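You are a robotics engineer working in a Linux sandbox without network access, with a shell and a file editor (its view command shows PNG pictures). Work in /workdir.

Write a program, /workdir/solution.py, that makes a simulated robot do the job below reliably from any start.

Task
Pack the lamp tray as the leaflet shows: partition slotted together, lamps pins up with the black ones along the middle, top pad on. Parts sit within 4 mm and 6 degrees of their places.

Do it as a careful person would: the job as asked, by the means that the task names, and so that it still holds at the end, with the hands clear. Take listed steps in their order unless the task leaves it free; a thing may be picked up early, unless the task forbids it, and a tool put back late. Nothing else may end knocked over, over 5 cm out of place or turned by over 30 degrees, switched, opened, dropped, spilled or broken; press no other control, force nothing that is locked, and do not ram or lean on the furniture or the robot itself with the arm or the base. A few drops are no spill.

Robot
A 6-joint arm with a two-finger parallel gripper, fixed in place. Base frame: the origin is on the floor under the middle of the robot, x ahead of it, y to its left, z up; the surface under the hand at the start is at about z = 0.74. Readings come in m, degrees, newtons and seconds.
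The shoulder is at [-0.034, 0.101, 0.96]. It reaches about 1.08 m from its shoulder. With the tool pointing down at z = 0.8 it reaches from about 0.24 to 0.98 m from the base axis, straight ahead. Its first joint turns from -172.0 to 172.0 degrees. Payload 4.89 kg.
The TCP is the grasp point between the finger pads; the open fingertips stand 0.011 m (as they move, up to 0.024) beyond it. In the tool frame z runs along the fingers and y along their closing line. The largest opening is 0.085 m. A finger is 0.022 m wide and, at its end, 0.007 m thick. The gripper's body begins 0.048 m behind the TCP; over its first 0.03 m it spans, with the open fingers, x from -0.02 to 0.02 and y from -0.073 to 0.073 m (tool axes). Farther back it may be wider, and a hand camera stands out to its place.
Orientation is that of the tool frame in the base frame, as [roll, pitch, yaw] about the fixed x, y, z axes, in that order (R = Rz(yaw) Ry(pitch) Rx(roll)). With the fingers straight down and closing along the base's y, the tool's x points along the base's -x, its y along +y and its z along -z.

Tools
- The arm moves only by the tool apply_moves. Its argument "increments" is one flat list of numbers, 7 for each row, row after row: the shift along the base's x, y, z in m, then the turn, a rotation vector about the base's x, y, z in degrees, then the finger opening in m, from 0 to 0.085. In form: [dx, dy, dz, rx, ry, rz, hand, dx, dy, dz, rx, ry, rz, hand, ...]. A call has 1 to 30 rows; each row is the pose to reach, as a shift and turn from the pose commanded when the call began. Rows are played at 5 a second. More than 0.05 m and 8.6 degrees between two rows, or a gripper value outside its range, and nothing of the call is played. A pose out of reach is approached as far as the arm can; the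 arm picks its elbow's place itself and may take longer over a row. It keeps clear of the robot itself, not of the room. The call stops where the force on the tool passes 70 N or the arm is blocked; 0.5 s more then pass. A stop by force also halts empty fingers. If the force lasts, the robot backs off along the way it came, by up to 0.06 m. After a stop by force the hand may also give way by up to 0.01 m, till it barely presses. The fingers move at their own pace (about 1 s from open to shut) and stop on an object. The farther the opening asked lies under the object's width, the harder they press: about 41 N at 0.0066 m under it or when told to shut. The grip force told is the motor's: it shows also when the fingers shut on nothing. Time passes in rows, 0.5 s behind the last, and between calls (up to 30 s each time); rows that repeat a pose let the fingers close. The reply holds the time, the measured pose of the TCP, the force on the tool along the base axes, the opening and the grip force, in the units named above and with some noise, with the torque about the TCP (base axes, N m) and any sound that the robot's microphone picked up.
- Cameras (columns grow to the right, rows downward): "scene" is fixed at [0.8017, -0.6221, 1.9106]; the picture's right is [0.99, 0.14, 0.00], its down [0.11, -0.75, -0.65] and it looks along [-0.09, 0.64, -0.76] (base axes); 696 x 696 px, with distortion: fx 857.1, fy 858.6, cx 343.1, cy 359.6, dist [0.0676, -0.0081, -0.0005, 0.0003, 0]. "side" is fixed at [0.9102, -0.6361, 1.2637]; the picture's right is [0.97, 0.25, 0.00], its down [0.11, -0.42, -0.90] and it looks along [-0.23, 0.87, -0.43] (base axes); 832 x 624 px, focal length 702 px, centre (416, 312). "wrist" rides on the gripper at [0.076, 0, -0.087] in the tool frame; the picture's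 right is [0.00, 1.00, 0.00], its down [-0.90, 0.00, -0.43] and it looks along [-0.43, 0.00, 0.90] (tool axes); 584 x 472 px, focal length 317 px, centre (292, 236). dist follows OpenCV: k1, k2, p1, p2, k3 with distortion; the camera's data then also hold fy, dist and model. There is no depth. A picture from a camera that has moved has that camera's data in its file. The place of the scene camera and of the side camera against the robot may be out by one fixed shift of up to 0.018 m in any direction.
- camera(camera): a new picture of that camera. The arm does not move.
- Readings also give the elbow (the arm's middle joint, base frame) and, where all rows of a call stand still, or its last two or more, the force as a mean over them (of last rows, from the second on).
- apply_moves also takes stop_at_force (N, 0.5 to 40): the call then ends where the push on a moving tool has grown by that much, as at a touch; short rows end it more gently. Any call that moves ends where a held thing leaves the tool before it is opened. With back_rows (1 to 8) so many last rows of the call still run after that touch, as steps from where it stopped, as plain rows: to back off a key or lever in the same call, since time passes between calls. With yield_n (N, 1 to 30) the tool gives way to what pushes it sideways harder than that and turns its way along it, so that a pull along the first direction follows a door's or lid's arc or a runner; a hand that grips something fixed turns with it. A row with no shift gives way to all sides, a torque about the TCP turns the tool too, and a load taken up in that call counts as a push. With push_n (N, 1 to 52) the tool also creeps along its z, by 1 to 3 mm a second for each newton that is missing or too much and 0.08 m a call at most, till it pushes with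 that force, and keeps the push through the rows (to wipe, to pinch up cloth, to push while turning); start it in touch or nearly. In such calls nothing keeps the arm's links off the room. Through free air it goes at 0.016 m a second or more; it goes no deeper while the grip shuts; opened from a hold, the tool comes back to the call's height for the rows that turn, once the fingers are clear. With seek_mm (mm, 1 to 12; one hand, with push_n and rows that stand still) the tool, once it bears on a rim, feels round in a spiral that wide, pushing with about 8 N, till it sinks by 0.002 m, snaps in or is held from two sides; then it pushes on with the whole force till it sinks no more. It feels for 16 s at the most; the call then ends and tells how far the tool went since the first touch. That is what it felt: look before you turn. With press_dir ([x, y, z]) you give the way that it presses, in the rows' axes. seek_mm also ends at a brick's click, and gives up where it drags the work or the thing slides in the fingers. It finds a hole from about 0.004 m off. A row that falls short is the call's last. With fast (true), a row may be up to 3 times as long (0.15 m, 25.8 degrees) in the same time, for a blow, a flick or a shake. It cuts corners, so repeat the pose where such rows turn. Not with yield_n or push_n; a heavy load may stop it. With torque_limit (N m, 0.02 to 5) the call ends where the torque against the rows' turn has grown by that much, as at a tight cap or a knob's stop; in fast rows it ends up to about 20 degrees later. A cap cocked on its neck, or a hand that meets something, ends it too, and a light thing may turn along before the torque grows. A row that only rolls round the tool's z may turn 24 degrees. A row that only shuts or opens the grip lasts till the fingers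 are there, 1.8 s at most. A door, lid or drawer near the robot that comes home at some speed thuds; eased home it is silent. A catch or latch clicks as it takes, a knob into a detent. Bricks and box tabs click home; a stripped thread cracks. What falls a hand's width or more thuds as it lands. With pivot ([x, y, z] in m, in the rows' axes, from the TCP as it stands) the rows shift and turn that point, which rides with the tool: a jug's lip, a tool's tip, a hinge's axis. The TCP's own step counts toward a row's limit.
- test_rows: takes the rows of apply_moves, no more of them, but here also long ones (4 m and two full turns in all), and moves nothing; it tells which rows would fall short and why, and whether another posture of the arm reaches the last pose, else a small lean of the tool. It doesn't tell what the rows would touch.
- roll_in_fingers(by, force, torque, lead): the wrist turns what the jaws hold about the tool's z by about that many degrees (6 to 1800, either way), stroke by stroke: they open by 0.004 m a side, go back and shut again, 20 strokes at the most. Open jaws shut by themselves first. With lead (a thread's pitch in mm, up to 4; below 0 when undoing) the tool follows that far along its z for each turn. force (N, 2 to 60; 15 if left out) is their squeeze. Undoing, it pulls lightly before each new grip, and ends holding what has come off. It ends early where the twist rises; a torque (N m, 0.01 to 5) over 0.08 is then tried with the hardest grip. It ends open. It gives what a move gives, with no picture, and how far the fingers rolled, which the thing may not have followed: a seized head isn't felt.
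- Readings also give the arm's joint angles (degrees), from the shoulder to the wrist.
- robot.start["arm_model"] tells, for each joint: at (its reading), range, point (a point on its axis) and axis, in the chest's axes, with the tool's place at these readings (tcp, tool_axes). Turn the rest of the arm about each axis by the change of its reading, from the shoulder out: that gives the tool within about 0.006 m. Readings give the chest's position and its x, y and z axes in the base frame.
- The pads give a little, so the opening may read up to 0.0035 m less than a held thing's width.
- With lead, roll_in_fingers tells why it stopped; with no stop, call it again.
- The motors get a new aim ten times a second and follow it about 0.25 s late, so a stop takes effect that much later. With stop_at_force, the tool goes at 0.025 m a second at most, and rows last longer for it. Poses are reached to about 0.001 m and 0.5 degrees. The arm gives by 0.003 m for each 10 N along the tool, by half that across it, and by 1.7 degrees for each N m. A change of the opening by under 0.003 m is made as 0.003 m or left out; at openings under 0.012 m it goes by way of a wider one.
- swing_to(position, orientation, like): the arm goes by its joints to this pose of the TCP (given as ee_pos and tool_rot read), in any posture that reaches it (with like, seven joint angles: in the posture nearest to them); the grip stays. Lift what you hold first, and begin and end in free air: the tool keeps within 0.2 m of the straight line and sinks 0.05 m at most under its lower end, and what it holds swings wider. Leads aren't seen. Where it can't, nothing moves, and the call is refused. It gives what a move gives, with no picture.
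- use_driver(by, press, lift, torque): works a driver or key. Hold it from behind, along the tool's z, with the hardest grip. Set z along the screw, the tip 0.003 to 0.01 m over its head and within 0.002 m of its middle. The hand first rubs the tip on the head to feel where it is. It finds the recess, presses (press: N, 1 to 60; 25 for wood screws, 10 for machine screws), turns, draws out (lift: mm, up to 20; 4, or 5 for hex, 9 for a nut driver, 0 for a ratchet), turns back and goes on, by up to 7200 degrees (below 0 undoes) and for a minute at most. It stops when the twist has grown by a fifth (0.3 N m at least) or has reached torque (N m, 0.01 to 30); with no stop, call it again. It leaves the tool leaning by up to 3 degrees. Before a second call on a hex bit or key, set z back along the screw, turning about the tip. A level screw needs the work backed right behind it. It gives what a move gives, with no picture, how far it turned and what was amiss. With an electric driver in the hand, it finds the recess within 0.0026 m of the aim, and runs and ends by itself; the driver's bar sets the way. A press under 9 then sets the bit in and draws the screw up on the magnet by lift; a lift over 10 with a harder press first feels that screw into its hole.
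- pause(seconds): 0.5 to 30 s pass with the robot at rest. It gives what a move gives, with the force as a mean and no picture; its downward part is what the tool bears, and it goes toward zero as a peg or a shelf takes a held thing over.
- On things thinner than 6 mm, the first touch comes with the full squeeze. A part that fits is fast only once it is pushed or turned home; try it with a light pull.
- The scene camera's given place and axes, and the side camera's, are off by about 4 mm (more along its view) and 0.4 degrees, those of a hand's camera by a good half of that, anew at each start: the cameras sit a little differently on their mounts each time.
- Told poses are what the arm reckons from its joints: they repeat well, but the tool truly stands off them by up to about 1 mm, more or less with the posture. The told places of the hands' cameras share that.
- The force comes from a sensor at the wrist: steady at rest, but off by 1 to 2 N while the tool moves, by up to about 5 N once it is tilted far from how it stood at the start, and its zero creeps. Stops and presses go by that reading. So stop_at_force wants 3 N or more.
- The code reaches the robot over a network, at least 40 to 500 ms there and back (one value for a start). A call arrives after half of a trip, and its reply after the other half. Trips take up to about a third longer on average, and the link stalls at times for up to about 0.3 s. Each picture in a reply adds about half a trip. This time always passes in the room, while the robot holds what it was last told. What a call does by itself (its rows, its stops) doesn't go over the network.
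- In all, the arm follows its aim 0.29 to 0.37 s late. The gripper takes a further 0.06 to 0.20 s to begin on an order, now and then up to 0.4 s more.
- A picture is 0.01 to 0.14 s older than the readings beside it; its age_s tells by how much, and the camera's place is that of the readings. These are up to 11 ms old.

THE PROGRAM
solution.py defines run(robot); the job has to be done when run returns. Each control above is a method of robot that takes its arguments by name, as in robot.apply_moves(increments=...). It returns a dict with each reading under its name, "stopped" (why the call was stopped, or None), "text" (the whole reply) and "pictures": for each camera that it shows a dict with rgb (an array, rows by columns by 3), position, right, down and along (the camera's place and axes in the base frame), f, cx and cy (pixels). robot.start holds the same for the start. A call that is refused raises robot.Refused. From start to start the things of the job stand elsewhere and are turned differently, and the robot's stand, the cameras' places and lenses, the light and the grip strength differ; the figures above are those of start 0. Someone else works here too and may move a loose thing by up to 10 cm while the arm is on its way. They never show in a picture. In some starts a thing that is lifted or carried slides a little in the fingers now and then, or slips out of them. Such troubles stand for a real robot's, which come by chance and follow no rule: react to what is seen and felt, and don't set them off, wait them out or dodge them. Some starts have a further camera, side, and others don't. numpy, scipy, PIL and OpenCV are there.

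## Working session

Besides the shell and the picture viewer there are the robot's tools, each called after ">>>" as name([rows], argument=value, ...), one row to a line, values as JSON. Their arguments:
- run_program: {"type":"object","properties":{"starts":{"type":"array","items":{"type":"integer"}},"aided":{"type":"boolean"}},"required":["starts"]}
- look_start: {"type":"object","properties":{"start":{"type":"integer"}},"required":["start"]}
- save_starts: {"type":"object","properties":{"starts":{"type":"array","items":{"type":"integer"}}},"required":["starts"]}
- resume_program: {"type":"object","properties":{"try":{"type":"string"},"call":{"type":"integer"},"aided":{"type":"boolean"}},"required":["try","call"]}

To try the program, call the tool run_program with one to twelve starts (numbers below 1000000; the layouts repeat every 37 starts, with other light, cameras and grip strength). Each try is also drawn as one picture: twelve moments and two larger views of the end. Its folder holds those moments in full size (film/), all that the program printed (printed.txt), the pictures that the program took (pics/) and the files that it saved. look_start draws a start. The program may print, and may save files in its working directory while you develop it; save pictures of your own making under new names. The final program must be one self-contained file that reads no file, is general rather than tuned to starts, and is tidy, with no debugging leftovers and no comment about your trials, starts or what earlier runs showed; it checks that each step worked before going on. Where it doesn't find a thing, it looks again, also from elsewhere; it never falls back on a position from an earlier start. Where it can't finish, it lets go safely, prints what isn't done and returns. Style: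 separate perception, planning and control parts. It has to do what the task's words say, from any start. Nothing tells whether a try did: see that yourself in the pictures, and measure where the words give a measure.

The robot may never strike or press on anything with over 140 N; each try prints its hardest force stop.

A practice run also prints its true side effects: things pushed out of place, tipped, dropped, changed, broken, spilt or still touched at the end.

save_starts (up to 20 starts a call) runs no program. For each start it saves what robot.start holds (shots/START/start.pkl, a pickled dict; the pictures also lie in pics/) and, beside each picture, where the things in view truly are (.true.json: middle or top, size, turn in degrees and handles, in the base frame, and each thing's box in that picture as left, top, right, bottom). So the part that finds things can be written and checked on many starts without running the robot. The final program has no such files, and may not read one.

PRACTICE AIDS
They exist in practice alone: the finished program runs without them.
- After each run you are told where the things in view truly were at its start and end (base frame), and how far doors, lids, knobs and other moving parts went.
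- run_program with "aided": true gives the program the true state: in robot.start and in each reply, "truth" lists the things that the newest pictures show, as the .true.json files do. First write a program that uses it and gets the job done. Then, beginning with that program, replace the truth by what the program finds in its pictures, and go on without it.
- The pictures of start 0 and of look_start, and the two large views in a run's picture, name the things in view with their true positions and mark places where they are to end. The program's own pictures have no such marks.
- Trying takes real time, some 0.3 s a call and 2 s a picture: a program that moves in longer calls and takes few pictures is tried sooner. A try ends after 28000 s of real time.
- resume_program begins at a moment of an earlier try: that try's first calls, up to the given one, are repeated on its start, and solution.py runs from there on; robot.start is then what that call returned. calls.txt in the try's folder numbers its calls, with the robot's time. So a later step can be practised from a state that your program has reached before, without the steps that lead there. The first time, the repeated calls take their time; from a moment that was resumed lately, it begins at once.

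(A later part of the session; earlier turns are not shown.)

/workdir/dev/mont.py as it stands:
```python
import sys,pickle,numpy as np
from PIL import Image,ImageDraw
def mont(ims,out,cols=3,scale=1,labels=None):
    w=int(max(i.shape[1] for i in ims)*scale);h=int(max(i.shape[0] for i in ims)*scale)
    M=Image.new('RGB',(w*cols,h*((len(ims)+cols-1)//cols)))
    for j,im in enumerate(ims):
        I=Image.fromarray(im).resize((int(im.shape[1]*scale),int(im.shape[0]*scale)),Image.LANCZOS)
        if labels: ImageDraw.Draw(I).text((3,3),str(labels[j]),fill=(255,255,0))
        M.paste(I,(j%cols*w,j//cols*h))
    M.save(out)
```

```bash
cd /workdir && ls && cat src/a_parts.py
```

```text
dev
pics
runs
shots
solution.py
src
start0
v
"""Pack the lamp tray: slot the partition together, fill the cells, lay the top pad on.

The file has five parts: the shapes of the things, perception, planning, control and the job.
Poses are 4 x 4 matrices in the base frame, lengths are metres and angles are degrees.
"""
import itertools
from dataclasses import dataclass

import cv2
import numpy as np
from scipy.optimize import least_squares
from scipy.spatial.transform import Rotation

# ======================================================================================
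# Poses and the shapes of the things
# ======================================================================================

X, Y, Z = np.eye(3)


def shift(x=0.0, y=0.0, z=0.0):
    pose = np.eye(4)
    pose[:3, 3] = x, y, z
    return pose


def turn(rotation_vector):
    pose = np.eye(4)
    pose[:3, :3] = Rotation.from_rotvec(rotation_vector, degrees=True).as_matrix()
    return pose


def upright(position, yaw=0.0):
    return shift(*position) @ turn(Z * yaw)


def inverse(pose):
    return np.linalg.inv(pose)


def place(pose, points):
    return np.asarray(points, float) @ pose[:3, :3].T + pose[:3, 3]


def origin(pose):
    return pose[:3, 3].copy()


def bearing(vector):
    return float(np.degrees(np.arctan2(vector[1], vector[0])))


def yaw_of(pose):
    return bearing(pose[:3, 0])


def lean_of(pose):
    """Angle between a thing's own z and the vertical."""
    return float(np.degrees(np.arccos(np.clip(pose[2, 2], -1, 1))))


def rotation_between(start, end):
    return Rotation.from_matrix(end[:3, :3] @ start[:3, :3].T).as_rotvec(degrees=True)


def distance(a, b):
    return float(np.linalg.norm(a[:3, 3] - b[:3, 3]))


def wrap(angle, period=360.0):
    return (angle + period / 2) % period - period / 2


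def unit(vectors):
    return vectors / (np.linalg.norm(vectors, axis=-1, keepdims=True) + 1e-12)


def box(xs, ys, zs):
    return np.sort(np.array([xs, ys, zs], float), axis=1).T


def corners(limits):
    return np.array(list(itertools.product(*limits.T)))


def segment(start, end, outward, spacing=0.004):
    """Samples of a straight edge: rows of point, tangent and the way out of its bright face."""
    start, end = np.array(start, float), np.array(end, float)
    count = max(1, round(np.linalg.norm(end - start) / spacing))
    share = (np.arange(count)[:, None] + 0.5) / count
    directions = np.tile(np.r_[unit(end - start), outward], (count, 1))
    return np.hstack([start + share * (end - start), directions])


def ring(centre, radius, count):
    angles = np.arange(count) * 2 * np.pi / count
    return np.array(centre, float) + radius * np.c_[np.cos(angles), np.sin(angles), 0 * angles]


def rays_hit(limits, eye, points):
    """Which of the sight lines from the eye to the points pass through a box."""
    rays = points - eye
    rays = np.where(np.abs(rays) < 1e-12, 1e-12, rays)
    first, second = (limits[0] - eye) / rays, (limits[1] - eye) / rays
    enter, leave = np.minimum(first, second).max(1), np.maximum(first, second).min(1)
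    return (enter < leave) & (leave > 0) & (enter < 0.995)


PITCH = 0.057
CELL_COLUMNS = PITCH * np.array([-1.5, -0.5, 0.5, 1.5])
CELL_ROWS = PITCH * np.array([-1.0, 0.0, 1.0])


class Shape:
    """A rigid thing in its own frame: its edges for fitting, its boxes for hiding and clearance."""

    channel = "warm"
    edges = np.zeros((0, 9))
    boxes = ()

    def outline(self, eye):
        return self.edges[~self.hides(eye, self.edges[:, :3], margin=-0.0002)]

    def hides(self, eye, points, margin=0.001):
        hidden = np.zeros(len(points), bool)
        for limits in self.boxes:
            hidden |= rays_hit(limits + [[-margin], [margin]], eye, points)
        return hidden


class Tray(Shape):
    """Origin under the middle, x along the long sides."""

    name = "tray"
    OUTER, INNER = (0.1219, 0.0874), (0.113, 0.0846)
    HEIGHT, FLOOR = 0.048, 0.005

    def __init__(self):
        (length, width), (inner_length, inner_width), top = self.OUTER, self.INNER, self.HEIGHT
        edges, self.boxes = [], []
        for side in (1, -1):
            for y, outward in ((width, Y), (inner_width, -Y)):
                edges.append(segment((-0.11, side * y, top), (0.11, side * y, top), side * outward))
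            end, liner = side * length, side * inner_length
            edges.append(segment((end, -0.085, top), (end, 0.085, top), side * X, 0.003))
            for low, high in ((-0.082, -0.035), (-0.022, 0.022), (0.035, 0.082)):
                edges.append(segment((liner, low, top), (liner, high, top), -side * X, 0.003))
            self.boxes.append(box((-length, length), (side * inner_width, side * width), (0, top)))
            self.boxes.append(box((liner, end), (-width, width), (0, top)))
        self.edges = np.vstack(edges)


class Strip(Shape):
    """Origin under the middle, x along the strip. Long ones are slotted from above."""

    HEIGHT, THICKNESS, MOUTH = 0.036, 0.003, 0.004

    def __init__(self, name, length, top_slots):
        self.name, self.length, self.top_slots = name, length, top_slots
        half, face, top = length / 2, self.THICKNESS / 2, self.HEIGHT
        self.boxes = [box((-half, half), (-face, face), (0, top))]
        stops = sorted([-half, half] + [x + s * self.MOUTH for x in top_slots for s in (1, -1)])
        edges = []
        for side in (1, -1):
            for low, high in zip(stops[::2], stops[1::2]):
                edges.append(segment((low + 0.002, side * face, top),
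                                     (high - 0.002, side * face, top), side * Y))
            edges.append(segment((side * half, -0.0004, top), (side * half, 0.0004, top),
                                 side * X, 0.0002))
        self.edges = np.vstack(edges)


class Pad(Shape):
    """Origin under the middle, x along the long sides; the tab stands across them."""

    name = "top pad"
    HALF, THICKNESS, HOLE = (0.1116, 0.0833), 0.003, 0.0145
    TAB = box((-0.0025, 0.0025), (-0.03, 0.03), (0.003, 0.038))

    def __init__(self):
        (length, width), top = self.HALF, self.THICKNESS
        self.holes = np.array([(x, y, top) for x in CELL_COLUMNS for y in CELL_ROWS])
        self.boxes = [box((-length, length), (-width, width), (0, top)), self.TAB]
        edges = []
        for side in (1, -1):
            edges.append(segment((-0.108, side * width, top), (0.108, side * width, top), side * Y))
            edges.append(segment((side * length, -0.08, top), (side * length, 0.08, top), side * X))
        spokes = ring((0, 0, 0), 1.0, 20)
        for hole in self.holes:
            edges.append(np.hstack([hole + self.HOLE * spokes, np.cross(Z, spokes), -spokes]))
        self.edges = np.vstack(edges)

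    def hides(self, eye, points, margin=0.001):
        plate, tab = (rays_hit(b + [[-margin], [margin]], eye, points) for b in self.boxes)
        rays = points - eye
        crossing = eye + rays * ((self.THICKNESS - eye[2]) / (rays[:, 2] + 1e-12))[:, None]
        to_hole = np.linalg.norm(crossing[:, None] - self.holes, axis=2).min(1)
        return tab | (plate & (to_hole > self.HOLE - 3 * margin))


class Lamp(Shape):
    """Origin in the middle of the lens, z toward the pins, x through both pins."""

    RADIUS, HEIGHT, NECK_RADIUS, NECK_FOOT = 0.025, 0.059, 0.0109, 0.033
    PIN_OFFSET, PIN_RADIUS = 0.005, 0.0025
    BELL = ((0.025, 0.0025), (0.0248, 0.005), (0.0228, 0.014), (0.0182, 0.0235), (0.011, 0.033))
    NECK = ((0.0109, 0.033), (0.0109, 0.0485), (0.009, 0.052))

    def __init__(self, colour):
        self.name, self.colour, self.channel = colour + " lamp", colour, colour
        self.boxes = [box((-0.022, 0.022), (-0.022, 0.022), (0, 0.022)),
                      box((-0.011, 0.011), (-0.011, 0.011), (0.022, self.HEIGHT))]
        self.solids = [np.vstack([ring((0, 0, z), r, 72) for r, z in profile])
                       for profile in (self.BELL, self.NECK)]

    def outline(self, eye):
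        """The silhouette: the hulls of bell and neck, each where the other does not cover it."""
        sight = unit(0.025 * Z - eye)
        across = unit(np.cross(sight, X if abs(sight[0]) < 0.7 else Y))
        axes = np.array([across, np.cross(sight, across)])

        def flatten(points):
            rays = points - eye
            return (1000 * (rays @ axes.T) / (rays @ sight)[:, None]).astype(np.float32)

        hulls = [solid[cv2.convexHull(flatten(solid), returnPoints=False)[:, 0]]
                 for solid in self.solids]
        samples = []
        for hull, other in zip(hulls, hulls[::-1]):
            loop = np.vstack([hull, hull[:1]])
            run = np.r_[0, np.cumsum(np.linalg.norm(np.diff(loop, axis=0), axis=1))]
            stations = np.arange(0, run[-1] - 0.0005, 0.002)
            here, ahead = (np.c_[[np.interp(stations + d, run, c) for c in loop.T]].T
                           for d in (0, 0.0005))
            cover = flatten(other)
            free = [cv2.pointPolygonTest(cover, tuple(map(float, p)), True) < -5
                    for p in flatten(here)]
            outward = unit(here - hull.mean(0))
            samples.append(np.hstack([here, unit(ahead - here), outward])[free])
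        return np.vstack(samples)


TRAY, PAD = Tray(), Pad()
LONG_STRIP = Strip("long strip", 0.236, (-PITCH, 0.0, PITCH))
SHORT_STRIP = Strip("short strip", 0.167, ())
LAMPS = {colour: Lamp(colour) for colour in ("white", "black")}

RACK_FLOOR = 0.008
RACK_ORDER = tuple(zip([SHORT_STRIP] * 3 + [LONG_STRIP] * 2, 0.034 * np.arange(-2, 3)))
RACK_BOX = box((-0.07, 0.07), (-0.085, 0.085), (0, 0.021))
LEAFLET_WIDTH, LEAFLET_RUN, LEAFLET_RISE = 0.42, 0.148, 0.262

FULL_OPENING = 0.085


def finger_reach(opening):
    """How far the fingertips stand beyond the TCP; they swing on links as they close."""
    link, pivot = 0.057, 0.0052

    def rise(width):
        return np.sqrt(link ** 2 - (width / 2 - pivot) ** 2)

    return 0.0105 + rise(opening) - rise(FULL_OPENING)


def gripper_solids(opening):
    """Convex pieces of the gripper, as corner points in the tool frame."""
    tip, gap = finger_reach(opening), opening / 2
    solids = [corners(box((-0.03, 0.03), (-0.04, 0.04), (-0.08, -0.066))),
              corners(box((-0.019, 0.019), (-0.04, 0.04), (-0.07, -0.048)))]
    for side in (1, -1):
        def slab(half_width, inner, outer, z):
            return corners(box((-half_width, half_width), (side * inner, side * outer), (z, z)))

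        pad_root = slab(0.011, gap, gap + 0.008, tip - 0.038)
        solids.append(np.vstack([slab(0.011, gap, gap + 0.007, tip), pad_root]))
        solids.append(np.vstack([slab(0.007, gap, gap + 0.013, tip - 0.01),
                                 slab(0.007, gap, gap + 0.016, tip - 0.04)]))
        solids.append(np.vstack([slab(0.018, gap + 0.0005, gap + 0.017, tip - 0.04),
                                 slab(0.018, 0.006, 0.03, -0.075)]))
        solids.append(np.vstack([slab(0.014, gap + 0.003, gap + 0.031, tip - 0.037),
                                 slab(0.014, 0.025, 0.073, -0.07)]))
    return solids
```

```bash
cd /workdir && cat src/b_perception.py && cat dev/tools.py dev/build.sh dev/base.py
```

```text
# ======================================================================================
# Perception
# ======================================================================================

NOMINAL_MOUNT = np.array([[0.0, -0.9026, -0.4305, 0.0757],
                          [1.0, 0.0, 0.0, 0.0],
                          [0.0, -0.4305, 0.9026, -0.0864],
                          [0.0, 0.0, 0.0, 1.0]])
BENCH_COLOUR = np.array([80, 95, 84], np.float32)
ON_BENCH = (0, 1, 5)
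ANY_WAY = (0, 1, 2, 3, 4, 5)


def told_camera_pose(picture):
    pose = shift(*picture["position"])
    axes = np.array([picture["right"], picture["down"], picture["along"]]).T
    pose[:3, :3] = Rotation.from_matrix(axes).as_matrix()
    return pose


def nudge(step):
    """Pose for a small step: three shifts in metres, three turns in degrees."""
    return shift(*step[:3]) @ turn(step[3:])


def tints(rgb):
    """How warm and how green each pixel is, whatever its brightness."""
    red, green, blue = np.moveaxis(np.log(rgb + 4.0), -1, 0)
    return red - blue, 2 * green - red - blue


def soft(value, width):
    return np.clip(value / width, -1, 1)


class View:
    """A picture, balanced on the bench's colour, with the pose and lens that it was taken with."""

    def __init__(self, picture, pose, tool=None, opening=None, slack=5):
        self.pose, self.tool = pose, tool
        self.focal = np.array([picture["f"], picture.get("fy", picture["f"])])
        self.centre = np.array([picture["cx"], picture["cy"]]) - 0.5
        self.distortion = picture.get("dist")
        self.rgb = self._balanced(picture["rgb"].astype(np.float32))
        self.clear = np.ones(self.rgb.shape[:2], np.float32)
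        self.clear[:3] = self.clear[-3:] = self.clear[:, :3] = self.clear[:, -3:] = 0
        if tool is not None:
            self._mask_gripper(opening, slack)
        self._layers = {}

    @staticmethod
    def _balanced(rgb):
        coarse = cv2.blur(rgb, (5, 5))[::4, ::4]
        warmth, greenness = tints(coarse)
        bench = (greenness > 0.2) & (np.abs(warmth + 0.05) < 0.22) & (coarse[..., 1] > 45)
        if bench.sum() < 300:
            return rgb
        gain = BENCH_COLOUR / np.median(coarse[bench], axis=0)
        return (rgb * gain / gain[1] * np.clip(gain[1], 0.7, 1.4)).astype(np.float32)

    def _mask_gripper(self, opening, slack):
        for solid in gripper_solids(opening):
            hull = cv2.convexHull(np.round(self.project(place(self.tool, solid))).astype(np.int32))
            cv2.fillConvexPoly(self.clear, hull, 0)
            cv2.polylines(self.clear, [hull], True, 0, 2 * slack)

    @property
    def eye(self):
        return self.pose[:3, 3]

    def project(self, points, pose=None):
        pose = self.pose if pose is None else pose
        local = (points - pose[:3, 3]) @ pose[:3, :3]
        flat = np.clip(local[..., :2] / np.maximum(local[..., 2:], 1e-3), -2.5, 2.5)
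        if self.distortion is not None:
            k1, k2, p1, p2, k3 = self.distortion
            x, y = flat[..., 0], flat[..., 1]
            r = np.minimum(x * x + y * y, 1.0)
            gain = 1 + r * (k1 + r * (k2 + r * k3))
            flat = np.stack([x * gain + 2 * p1 * x * y + p2 * (r + 2 * x * x),
                             y * gain + 2 * p2 * x * y + p1 * (r + 2 * y * y)], -1)
        return flat * self.focal + self.centre

    def layer(self, name):
        """Edge images, and colour classes from -1 (surely not) to 1 (surely), 0 where unseen."""
        if not self._layers:
            sharp = cv2.GaussianBlur(self.rgb, (0, 0), 0.6)
            smooth = cv2.GaussianBlur(self.rgb, (0, 0), 0.9)
            warmth, greenness = tints(smooth)
            light = smooth[..., 0] / BENCH_COLOUR[0]
            classes = {
                "bench": np.minimum.reduce([soft(greenness - 0.17, 0.04), soft(light - 0.3, 0.1),
                                            soft(0.24 - np.abs(warmth + 0.05), 0.05)]),
                "card": np.minimum(soft(warmth - 0.3, 0.08), soft(light - 0.4, 0.1)),
                "blue": soft(-0.4 - warmth, 0.1),
                "white": np.minimum.reduce([soft(light - 1.2, 0.15), soft(0.18 - greenness, 0.04),
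                                            soft(0.24 - np.abs(warmth - 0.06), 0.05)]),
                "paper": np.minimum(soft(light - 1.75, 0.15), soft(0.3 - warmth, 0.05)),
                "black": np.minimum(soft(0.68 - smooth[..., 1] / BENCH_COLOUR[1], 0.08),
                                    soft(0.22 - greenness, 0.08)),
            }
            warm = sharp[..., 0] - 0.85 * sharp[..., 2]
            classes["glow"] = np.clip(warm / 50, 0, 1.5)
            self._layers = {key: value * self.clear for key, value in classes.items()}
            self._layers.update(warm=warm, colour=sharp, clear=self.clear)
        return self._layers[name]

    def sample(self, name, pixels, interpolation=cv2.INTER_LINEAR):
        image = self.layer(name)
        grid = pixels.astype(np.float32).reshape(pixels.shape[0], -1, 2)
        values = cv2.remap(image, grid, None, interpolation)
        return values.reshape(pixels.shape[:-1] + image.shape[2:])

    def at(self, name, points):
        return self.sample(name, self.project(points))

    def share(self, name, points):
        """The part of the points in sight that show a colour class; None if few are in sight."""
        seen = self.at("clear", points) > 0.9
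        if seen.mean() < 0.3:
            return None
        return float((self.at(name, points)[seen] > 0).mean())


# ---- coarse search: slide a set of colour probes over the bench -----------------------

def patch(xs, ys, z, spacing=0.008):
    axes = [np.linspace(a, b, max(1, round(abs(b - a) / spacing) + 1)) for a, b in (xs, ys)]
    return np.array([(x, y, z) for x in axes[0] for y in axes[1]])


def border(length, width, z):
    sides = [patch((-length, length), (s * width, s * width), z) for s in (1, -1)]
    return np.vstack(sides + [patch((s * length, s * length), (-width, width), z) for s in (1, -1)])


def disc(radius, z):
    return np.vstack([ring((0, 0, z), radius * share, count)
                      for share, count in ((1.0, 16), (0.65, 10), (0.3, 5))])


def scan(view, probes, bench_z, centre, radius, step, yaws, count, apart, least):
    """Best poses for probes of (colour class, points at one height, weight), best first."""
    extent = max(np.linalg.norm(points[:, :2], axis=1).max() for _, points, _ in probes)
    rim, half = int(extent / step) + 2, int(radius / step)
    ticks = step * np.arange(-half - rim, half + rim + 1)
    xs, ys = np.meshgrid(centre[0] + ticks, centre[1] + ticks)
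    plans = [view.at(name, np.dstack([xs, ys, np.full_like(xs, bench_z + points[0, 2])]))
             for name, points, _ in probes]
    total = sum(abs(weight) for _, _, weight in probes)
    size = cv2.getOptimalDFTSize(len(ticks))
    spectra = [cv2.dft(np.pad(plan, (0, size - len(ticks)))) for plan in plans]
    best = np.full((2 * half + 1, 2 * half + 1), -1.0, np.float32)
    best_yaw = np.zeros_like(best)
    for yaw in yaws:
        product = 0
        for spectrum, (_, points, weight) in zip(spectra, probes):
            cells = np.round(place(turn(Z * yaw), points)[:, :2] / step).astype(int) + rim
            kernel = np.zeros((size, size), np.float32)
            np.add.at(kernel, (cells[:, 1], cells[:, 0]), weight / total / len(points))
            product = product + cv2.mulSpectrums(spectrum, cv2.dft(kernel), 0, conjB=True)
        score = cv2.idft(product, flags=cv2.DFT_SCALE)[:len(best), :len(best)]
        best_yaw[score > best] = yaw
        best = np.maximum(best, score)
    found = []
    while len(found) < count and best.max() > least:
        row, column = np.unravel_index(best.argmax(), best.shape)
        position = xs[row + rim, column + rim], ys[row + rim, column + rim], bench_z
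        found.append((upright(position, best_yaw[row, column]), float(best[row, column])))
        cv2.circle(best, (int(column), int(row)), int(apart / step), -1.0, -1)
    return found


def scan_tray(view, bench_z, centre, radius):
    length, width = TRAY.OUTER
    probes = [("card", patch((-0.1, 0.1), (-0.06, 0.06), 0.02, 0.012), 0.5)]
    for z in (0.002, TRAY.HEIGHT):
        probes += [("card", border(length - 0.005, width - 0.004, z), 1.0),
                   ("card", border(length + 0.007, width + 0.007, z), -1.0)]
    return scan(view, probes, bench_z, centre, radius, 0.004, range(0, 180, 4), 3, 0.08, 0.2)


def scan_pad(view, bench_z, centre, radius):
    length, width = PAD.HALF
    top = PAD.THICKNESS
    holes = np.vstack([ring(hole, 0.007, 6) for hole in PAD.holes])
    webs = np.vstack([ring(hole, 0.022, 8) for hole in PAD.holes])
    probes = [("card", holes, -1.0), ("card", webs, 1.0),
              ("card", border(length + 0.007, width + 0.007, top), -0.5)]
    return scan(view, probes, bench_z, centre, radius, 0.004, range(0, 180, 4), 2, 0.1, 0.3)


def scan_clutter(view, bench_z, centre, radius):
    """Places that look like a mix of card and blue, the size of the strips' rack."""
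    probes = [("card", disc(0.06, 0.02), 1.0), ("blue", disc(0.06, 0.02), 1.0),
              ("bench", disc(0.07, 0.01), -0.5), ("bench", ring((0, 0, 0), 0.125, 48), 0.5)]
    return scan(view, probes, bench_z, centre, radius, 0.006, [0], 10, 0.1, -0.1)


def scan_strips(view, strips, foot_z, centre, radius, yaws):
    """Places for a set of (strip, sideways offset) that stand side by side on their edges."""
    tops, flanks, ends, beyond = [], [], [], []
    for strip, y in strips:
        half, top = strip.length / 2, strip.HEIGHT
        tops.append(patch((-half, half), (y, y), top, 0.002))
        for side in (1, -1):
            flanks.append(tops[-1] + side * 0.004 * Y)
            ends.append(patch((side * (half - 0.014), side * (half - 0.002)), (y, y), top, 0.002))
            beyond.append(ends[-1] + side * 0.016 * X)
    probes = [("glow", np.vstack(points), weight)
              for points, weight in ((tops, 1.0), (flanks, -1.0), (ends, 0.3), (beyond, -0.3))]
    return scan(view, probes, foot_z, centre, radius, 0.002, yaws, 3, 0.02, 0.04)


def scan_leaflets(view, bench_z, centre, radius):
    def line(low, high, rise):
        run = rise * LEAFLET_RUN / LEAFLET_RISE
        return patch((low, high), (run, run), rise)

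    half = LEAFLET_WIDTH / 2
    probes = [("paper", line(-half, half, -0.012), -1.0),
              ("paper", line(-half, half, LEAFLET_RISE + 0.012), -1.0)]
    for rise in (0.008, 0.09, 0.18, LEAFLET_RISE - 0.008):
        beside = np.vstack([line(s * (half + 0.008), s * (half + 0.03), rise) for s in (1, -1)])
        probes += [("paper", line(0.005 - half, half - 0.005, rise), 0.8), ("paper", beside, -0.3)]
    return scan(view, probes, bench_z, centre, radius, 0.008, range(0, 360, 3), 2, 0.4, 0.45)


def scan_lamps(view, colour, bench_z, centre, radius):
    probes = [(colour, disc(0.019, 0.008), 1.0), (colour, disc(0.007, 0.042), 0.5),
              (colour, ring((0, 0, 0.008), 0.032, 32), -1.0),
              (colour, ring((0, 0, 0.05), 0.03, 32), -0.3),
              ("bench", ring((0, 0, 0.004), 0.034, 32), 0.5)]
    return scan(view, probes, bench_z, centre, radius, 0.003, [0], 20, 0.04, 0.35)


# ---- fine fit: pull a shape's edges onto those of the picture --------------------------

@dataclass
class Fit:
    pose: np.ndarray
    support: float = 0.0
    spread: float = 1.0

    def good(self, support=0.5, spread=0.0005):
        return self.support >= support and self.spread <= spread


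@dataclass
class Matches:
    points: np.ndarray
    targets: np.ndarray
    normals: np.ndarray
    weights: np.ndarray

    def misses(self, pixels):
        return ((pixels - self.targets) * self.normals).sum(1)


def match_edges(view, shape, pose, reach, hiders=()):
    """For each edge sample in sight, the best picture edge within reach pixels across it."""
    samples = shape.outline(place(inverse(pose), view.eye))
    points = place(pose, samples[:, :3])
    seen = np.ones(len(points), bool)
    for other, other_pose in hiders:
        back = inverse(other_pose)
        seen &= ~other.hides(place(back, view.eye), place(back, points))
    if len(points):
        seen &= view.at("clear", points) > 0.99
    samples, points = samples[seen], points[seen]
    if not len(points):
        return Matches(np.zeros((0, 3)), np.zeros((0, 2)), np.zeros((0, 2)), np.zeros(0))
    pixels = view.project(points)
    along, outward = (view.project(place(pose, samples[:, :3] + 1e-4 * samples[:, k:k + 3])) - pixels
                      for k in (3, 6))
    along = unit(along)
    normals = along[:, ::-1] * (1, -1)
    normals *= np.where((normals * outward).sum(1) < 0, -1, 1)[:, None]

    steps = np.arange(-reach - 1.0, reach + 1.01, 0.5)
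    lines = pixels[:, None] + steps[None, :, None] * normals[:, None]
    signed = shape.channel == "warm"
    profile = np.mean([view.sample("warm" if signed else "colour", lines + k * along[:, None],
                                   cv2.INTER_CUBIC) for k in (-1, 0, 1)], axis=0)
    slope = profile[:, :-2] - profile[:, 2:]
    if not signed:
        slope = np.linalg.norm(slope + 2 * (slope - slope.mean(-1, keepdims=True)), axis=-1) / 2
    steps = steps[1:-1]
    before, here, after = slope[:, :-2], slope[:, 1:-1], slope[:, 2:]
    merit = np.where((here >= before) & (here >= after), here, 0) * (1 - 0.4 * (steps[1:-1] / reach) ** 2)
    rows, peak = np.arange(len(points)), merit.argmax(1)
    before, here, after = before[rows, peak], here[rows, peak], after[rows, peak]
    fraction = np.clip(0.5 * (before - after) / (before - 2 * here + after - 1e-6), -0.5, 0.5)
    offsets = steps[1:-1][peak] + 0.5 * fraction
    weights = np.clip((here - 2.0) / 8.0, 0, 1) * (merit[rows, peak] > 0)
    return Matches(samples[:, :3], pixels + offsets[:, None] * normals, normals, weights)


def solve(misses, sigmas, start, tolerance):
    """Robust least squares with a Gaussian prior; returns the step and its covariance."""
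    def terms(scaled):
        values = misses(scaled * sigmas)
        robust = np.sign(values) * tolerance * np.sqrt(np.log1p((values / tolerance) ** 2))
        return np.r_[robust / 0.5, scaled]

    result = least_squares(terms, start / sigmas, method="lm", max_nfev=25 * len(sigmas), xtol=1e-4)
    return result.x * sigmas, np.linalg.inv(result.jac.T @ result.jac) * np.outer(sigmas, sigmas)


def fit_shape(view, shape, pose, free=ON_BENCH, reaches=(8, 5, 3, 2), hiders=(), sigmas=(0.01, 5.0)):
    """Fit the free axes (0-2 shifts, 3-5 turns, in the shape's frame) of a pose to a picture."""
    free = list(free)
    scale = np.repeat(sigmas, 3)[free]
    values, covariance, matches = np.zeros(len(free)), np.diag(scale ** 2), None

    def posed(values):
        step = np.zeros(6)
        step[free] = values
        return pose @ nudge(step)

    def misses(values):
        return matches.misses(view.project(place(posed(values), matches.points)))

    for reach in reaches:
        matches = match_edges(view, shape, posed(values), reach, hiders)
        if np.count_nonzero(matches.weights) < 12:
            return Fit(pose)
        values, covariance = solve(lambda v: misses(v) * matches.weights, scale, values, reach / 4)
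    support = np.mean((np.abs(misses(values)) < 0.9) & (matches.weights > 0.1))
    spread = max(np.sqrt(covariance[k, k]) for k, axis in enumerate(free) if axis < 3)
    return Fit(posed(values), float(support), float(spread))


def calibrate(views, tray, mount):
    """Find the hand camera's true mount and the tray's pose from several views of the tray."""
    sigmas = np.r_[[0.004] * 3, [0.3] * 3, 0.02, 0.02, 0.003, 5.0]
    values = np.zeros(10)

    def unpack(values):
        return mount @ nudge(values[:6]), tray @ nudge(np.r_[values[6:9], 0, 0, values[9]])

    def misses(values):
        new_mount, new_tray = unpack(values)
        return [m.misses(view.project(place(new_tray, m.points), view.tool @ new_mount))
                for view, m in zip(views, matches)]

    for reach in (12, 8, 5, 3, 2, 2):
        new_mount, new_tray = unpack(values)
        for view in views:
            view.pose = view.tool @ new_mount
        matches = [match_edges(view, TRAY, new_tray, reach) for view in views]
        weights = np.concatenate([m.weights for m in matches])
        values, _ = solve(lambda v: np.concatenate(misses(v)) * weights, sigmas, values, reach / 4)
    support = min(np.mean((np.abs(miss) < 0.9) & (m.weights > 0.1)) if len(miss) else 0.0
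                  for miss, m in zip(misses(values), matches))
    return (*unpack(values), float(support))
import subprocess;subprocess.run(['bash','/workdir/dev/build.sh'])
import pickle,json,time,re,glob
from sol import *
from mont import mont
np.set_printoptions(precision=4,suppress=True,linewidth=200)
def start(i):
    s=pickle.load(open(f'/workdir/shots/{i}/start.pkl','rb'));t=json.load(open(f'/workdir/shots/{i}/pics/000_scene.true.json'))['things']
    return s,t
def canvas(v,k=1): return cv2.resize(np.clip(v.rgb,0,255).astype(np.uint8),None,fx=k,fy=k,interpolation=cv2.INTER_CUBIC)
def dots(im,v,P,col=(255,0,0),k=1):
    for u in v.project(P):
        if abs(u).max()<2000: cv2.circle(im,tuple(np.round(((u+.5)*k-.5)*16).astype(int).tolist()),8,col,-1,cv2.LINE_AA,4)
def draw(im,v,shape,pose,col=(255,0,0),k=1):
    dots(im,v,place(pose,shape.outline(place(inverse(pose),v.eye))[:,:3]),col,k)
cd /workdir; cat src/*.py > ${1:-dev/sol.py}
import numpy as np, pickle, os, time
from scipy.spatial.transform import Rotation as Rot
def Rz(a): return Rot.from_euler('z',a,degrees=True).as_matrix()
DOWN=np.diag([-1.,1,-1])
def tool(yaw,tilt=0):
    # camera looks along heading yaw; tilt>0 leans the fingers toward that heading
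    return Rz(yaw)@Rot.from_euler('y',-tilt,degrees=True).as_matrix()@DOWN
class Arm:
    def __init__(s,robot):
        s.r=robot; s.last=robot.start
        s.p=np.array(robot.start['ee_pos']); s.R=Rot.from_euler('xyz',robot.start['tool_rot'],degrees=True).as_matrix(); s.w=0.085; s.log=[]
    def go(s,p,R=None,w=None,step=0.04,hold=1,**kw):
        p=np.array(p,float); R=s.R if R is None else R; w=s.w if w is None else w
        rv=Rot.from_matrix(R@s.R.T).as_rotvec(degrees=True); d=p-s.p
        n=int(max(1,np.ceil(np.linalg.norm(d)/step),np.ceil(np.linalg.norm(rv)/8)))
        rows=[list(d*k/n)+list(rv*k/n)+[w] for k in range(1,n+1)]
        rows+= [rows[-1]]*hold
        o=s.r.apply_moves(increments=[float(x) for r in rows for x in r],**kw)
        s.p=p; s.R=R; s.w=w; s.last=o
        print('go',np.round(p,4),o['ee_pos'],o['tool_rot'],o['stopped'],list(o['pictures']),o['force'],o['width'],o['time'])
        return o
    def shot(s,tag,cam='wrist'):
        o=s.r.camera(camera=cam); s.log.append((tag,o)); return o
    def save(s): pickle.dump(s.log,open('log.pkl','wb'))
```

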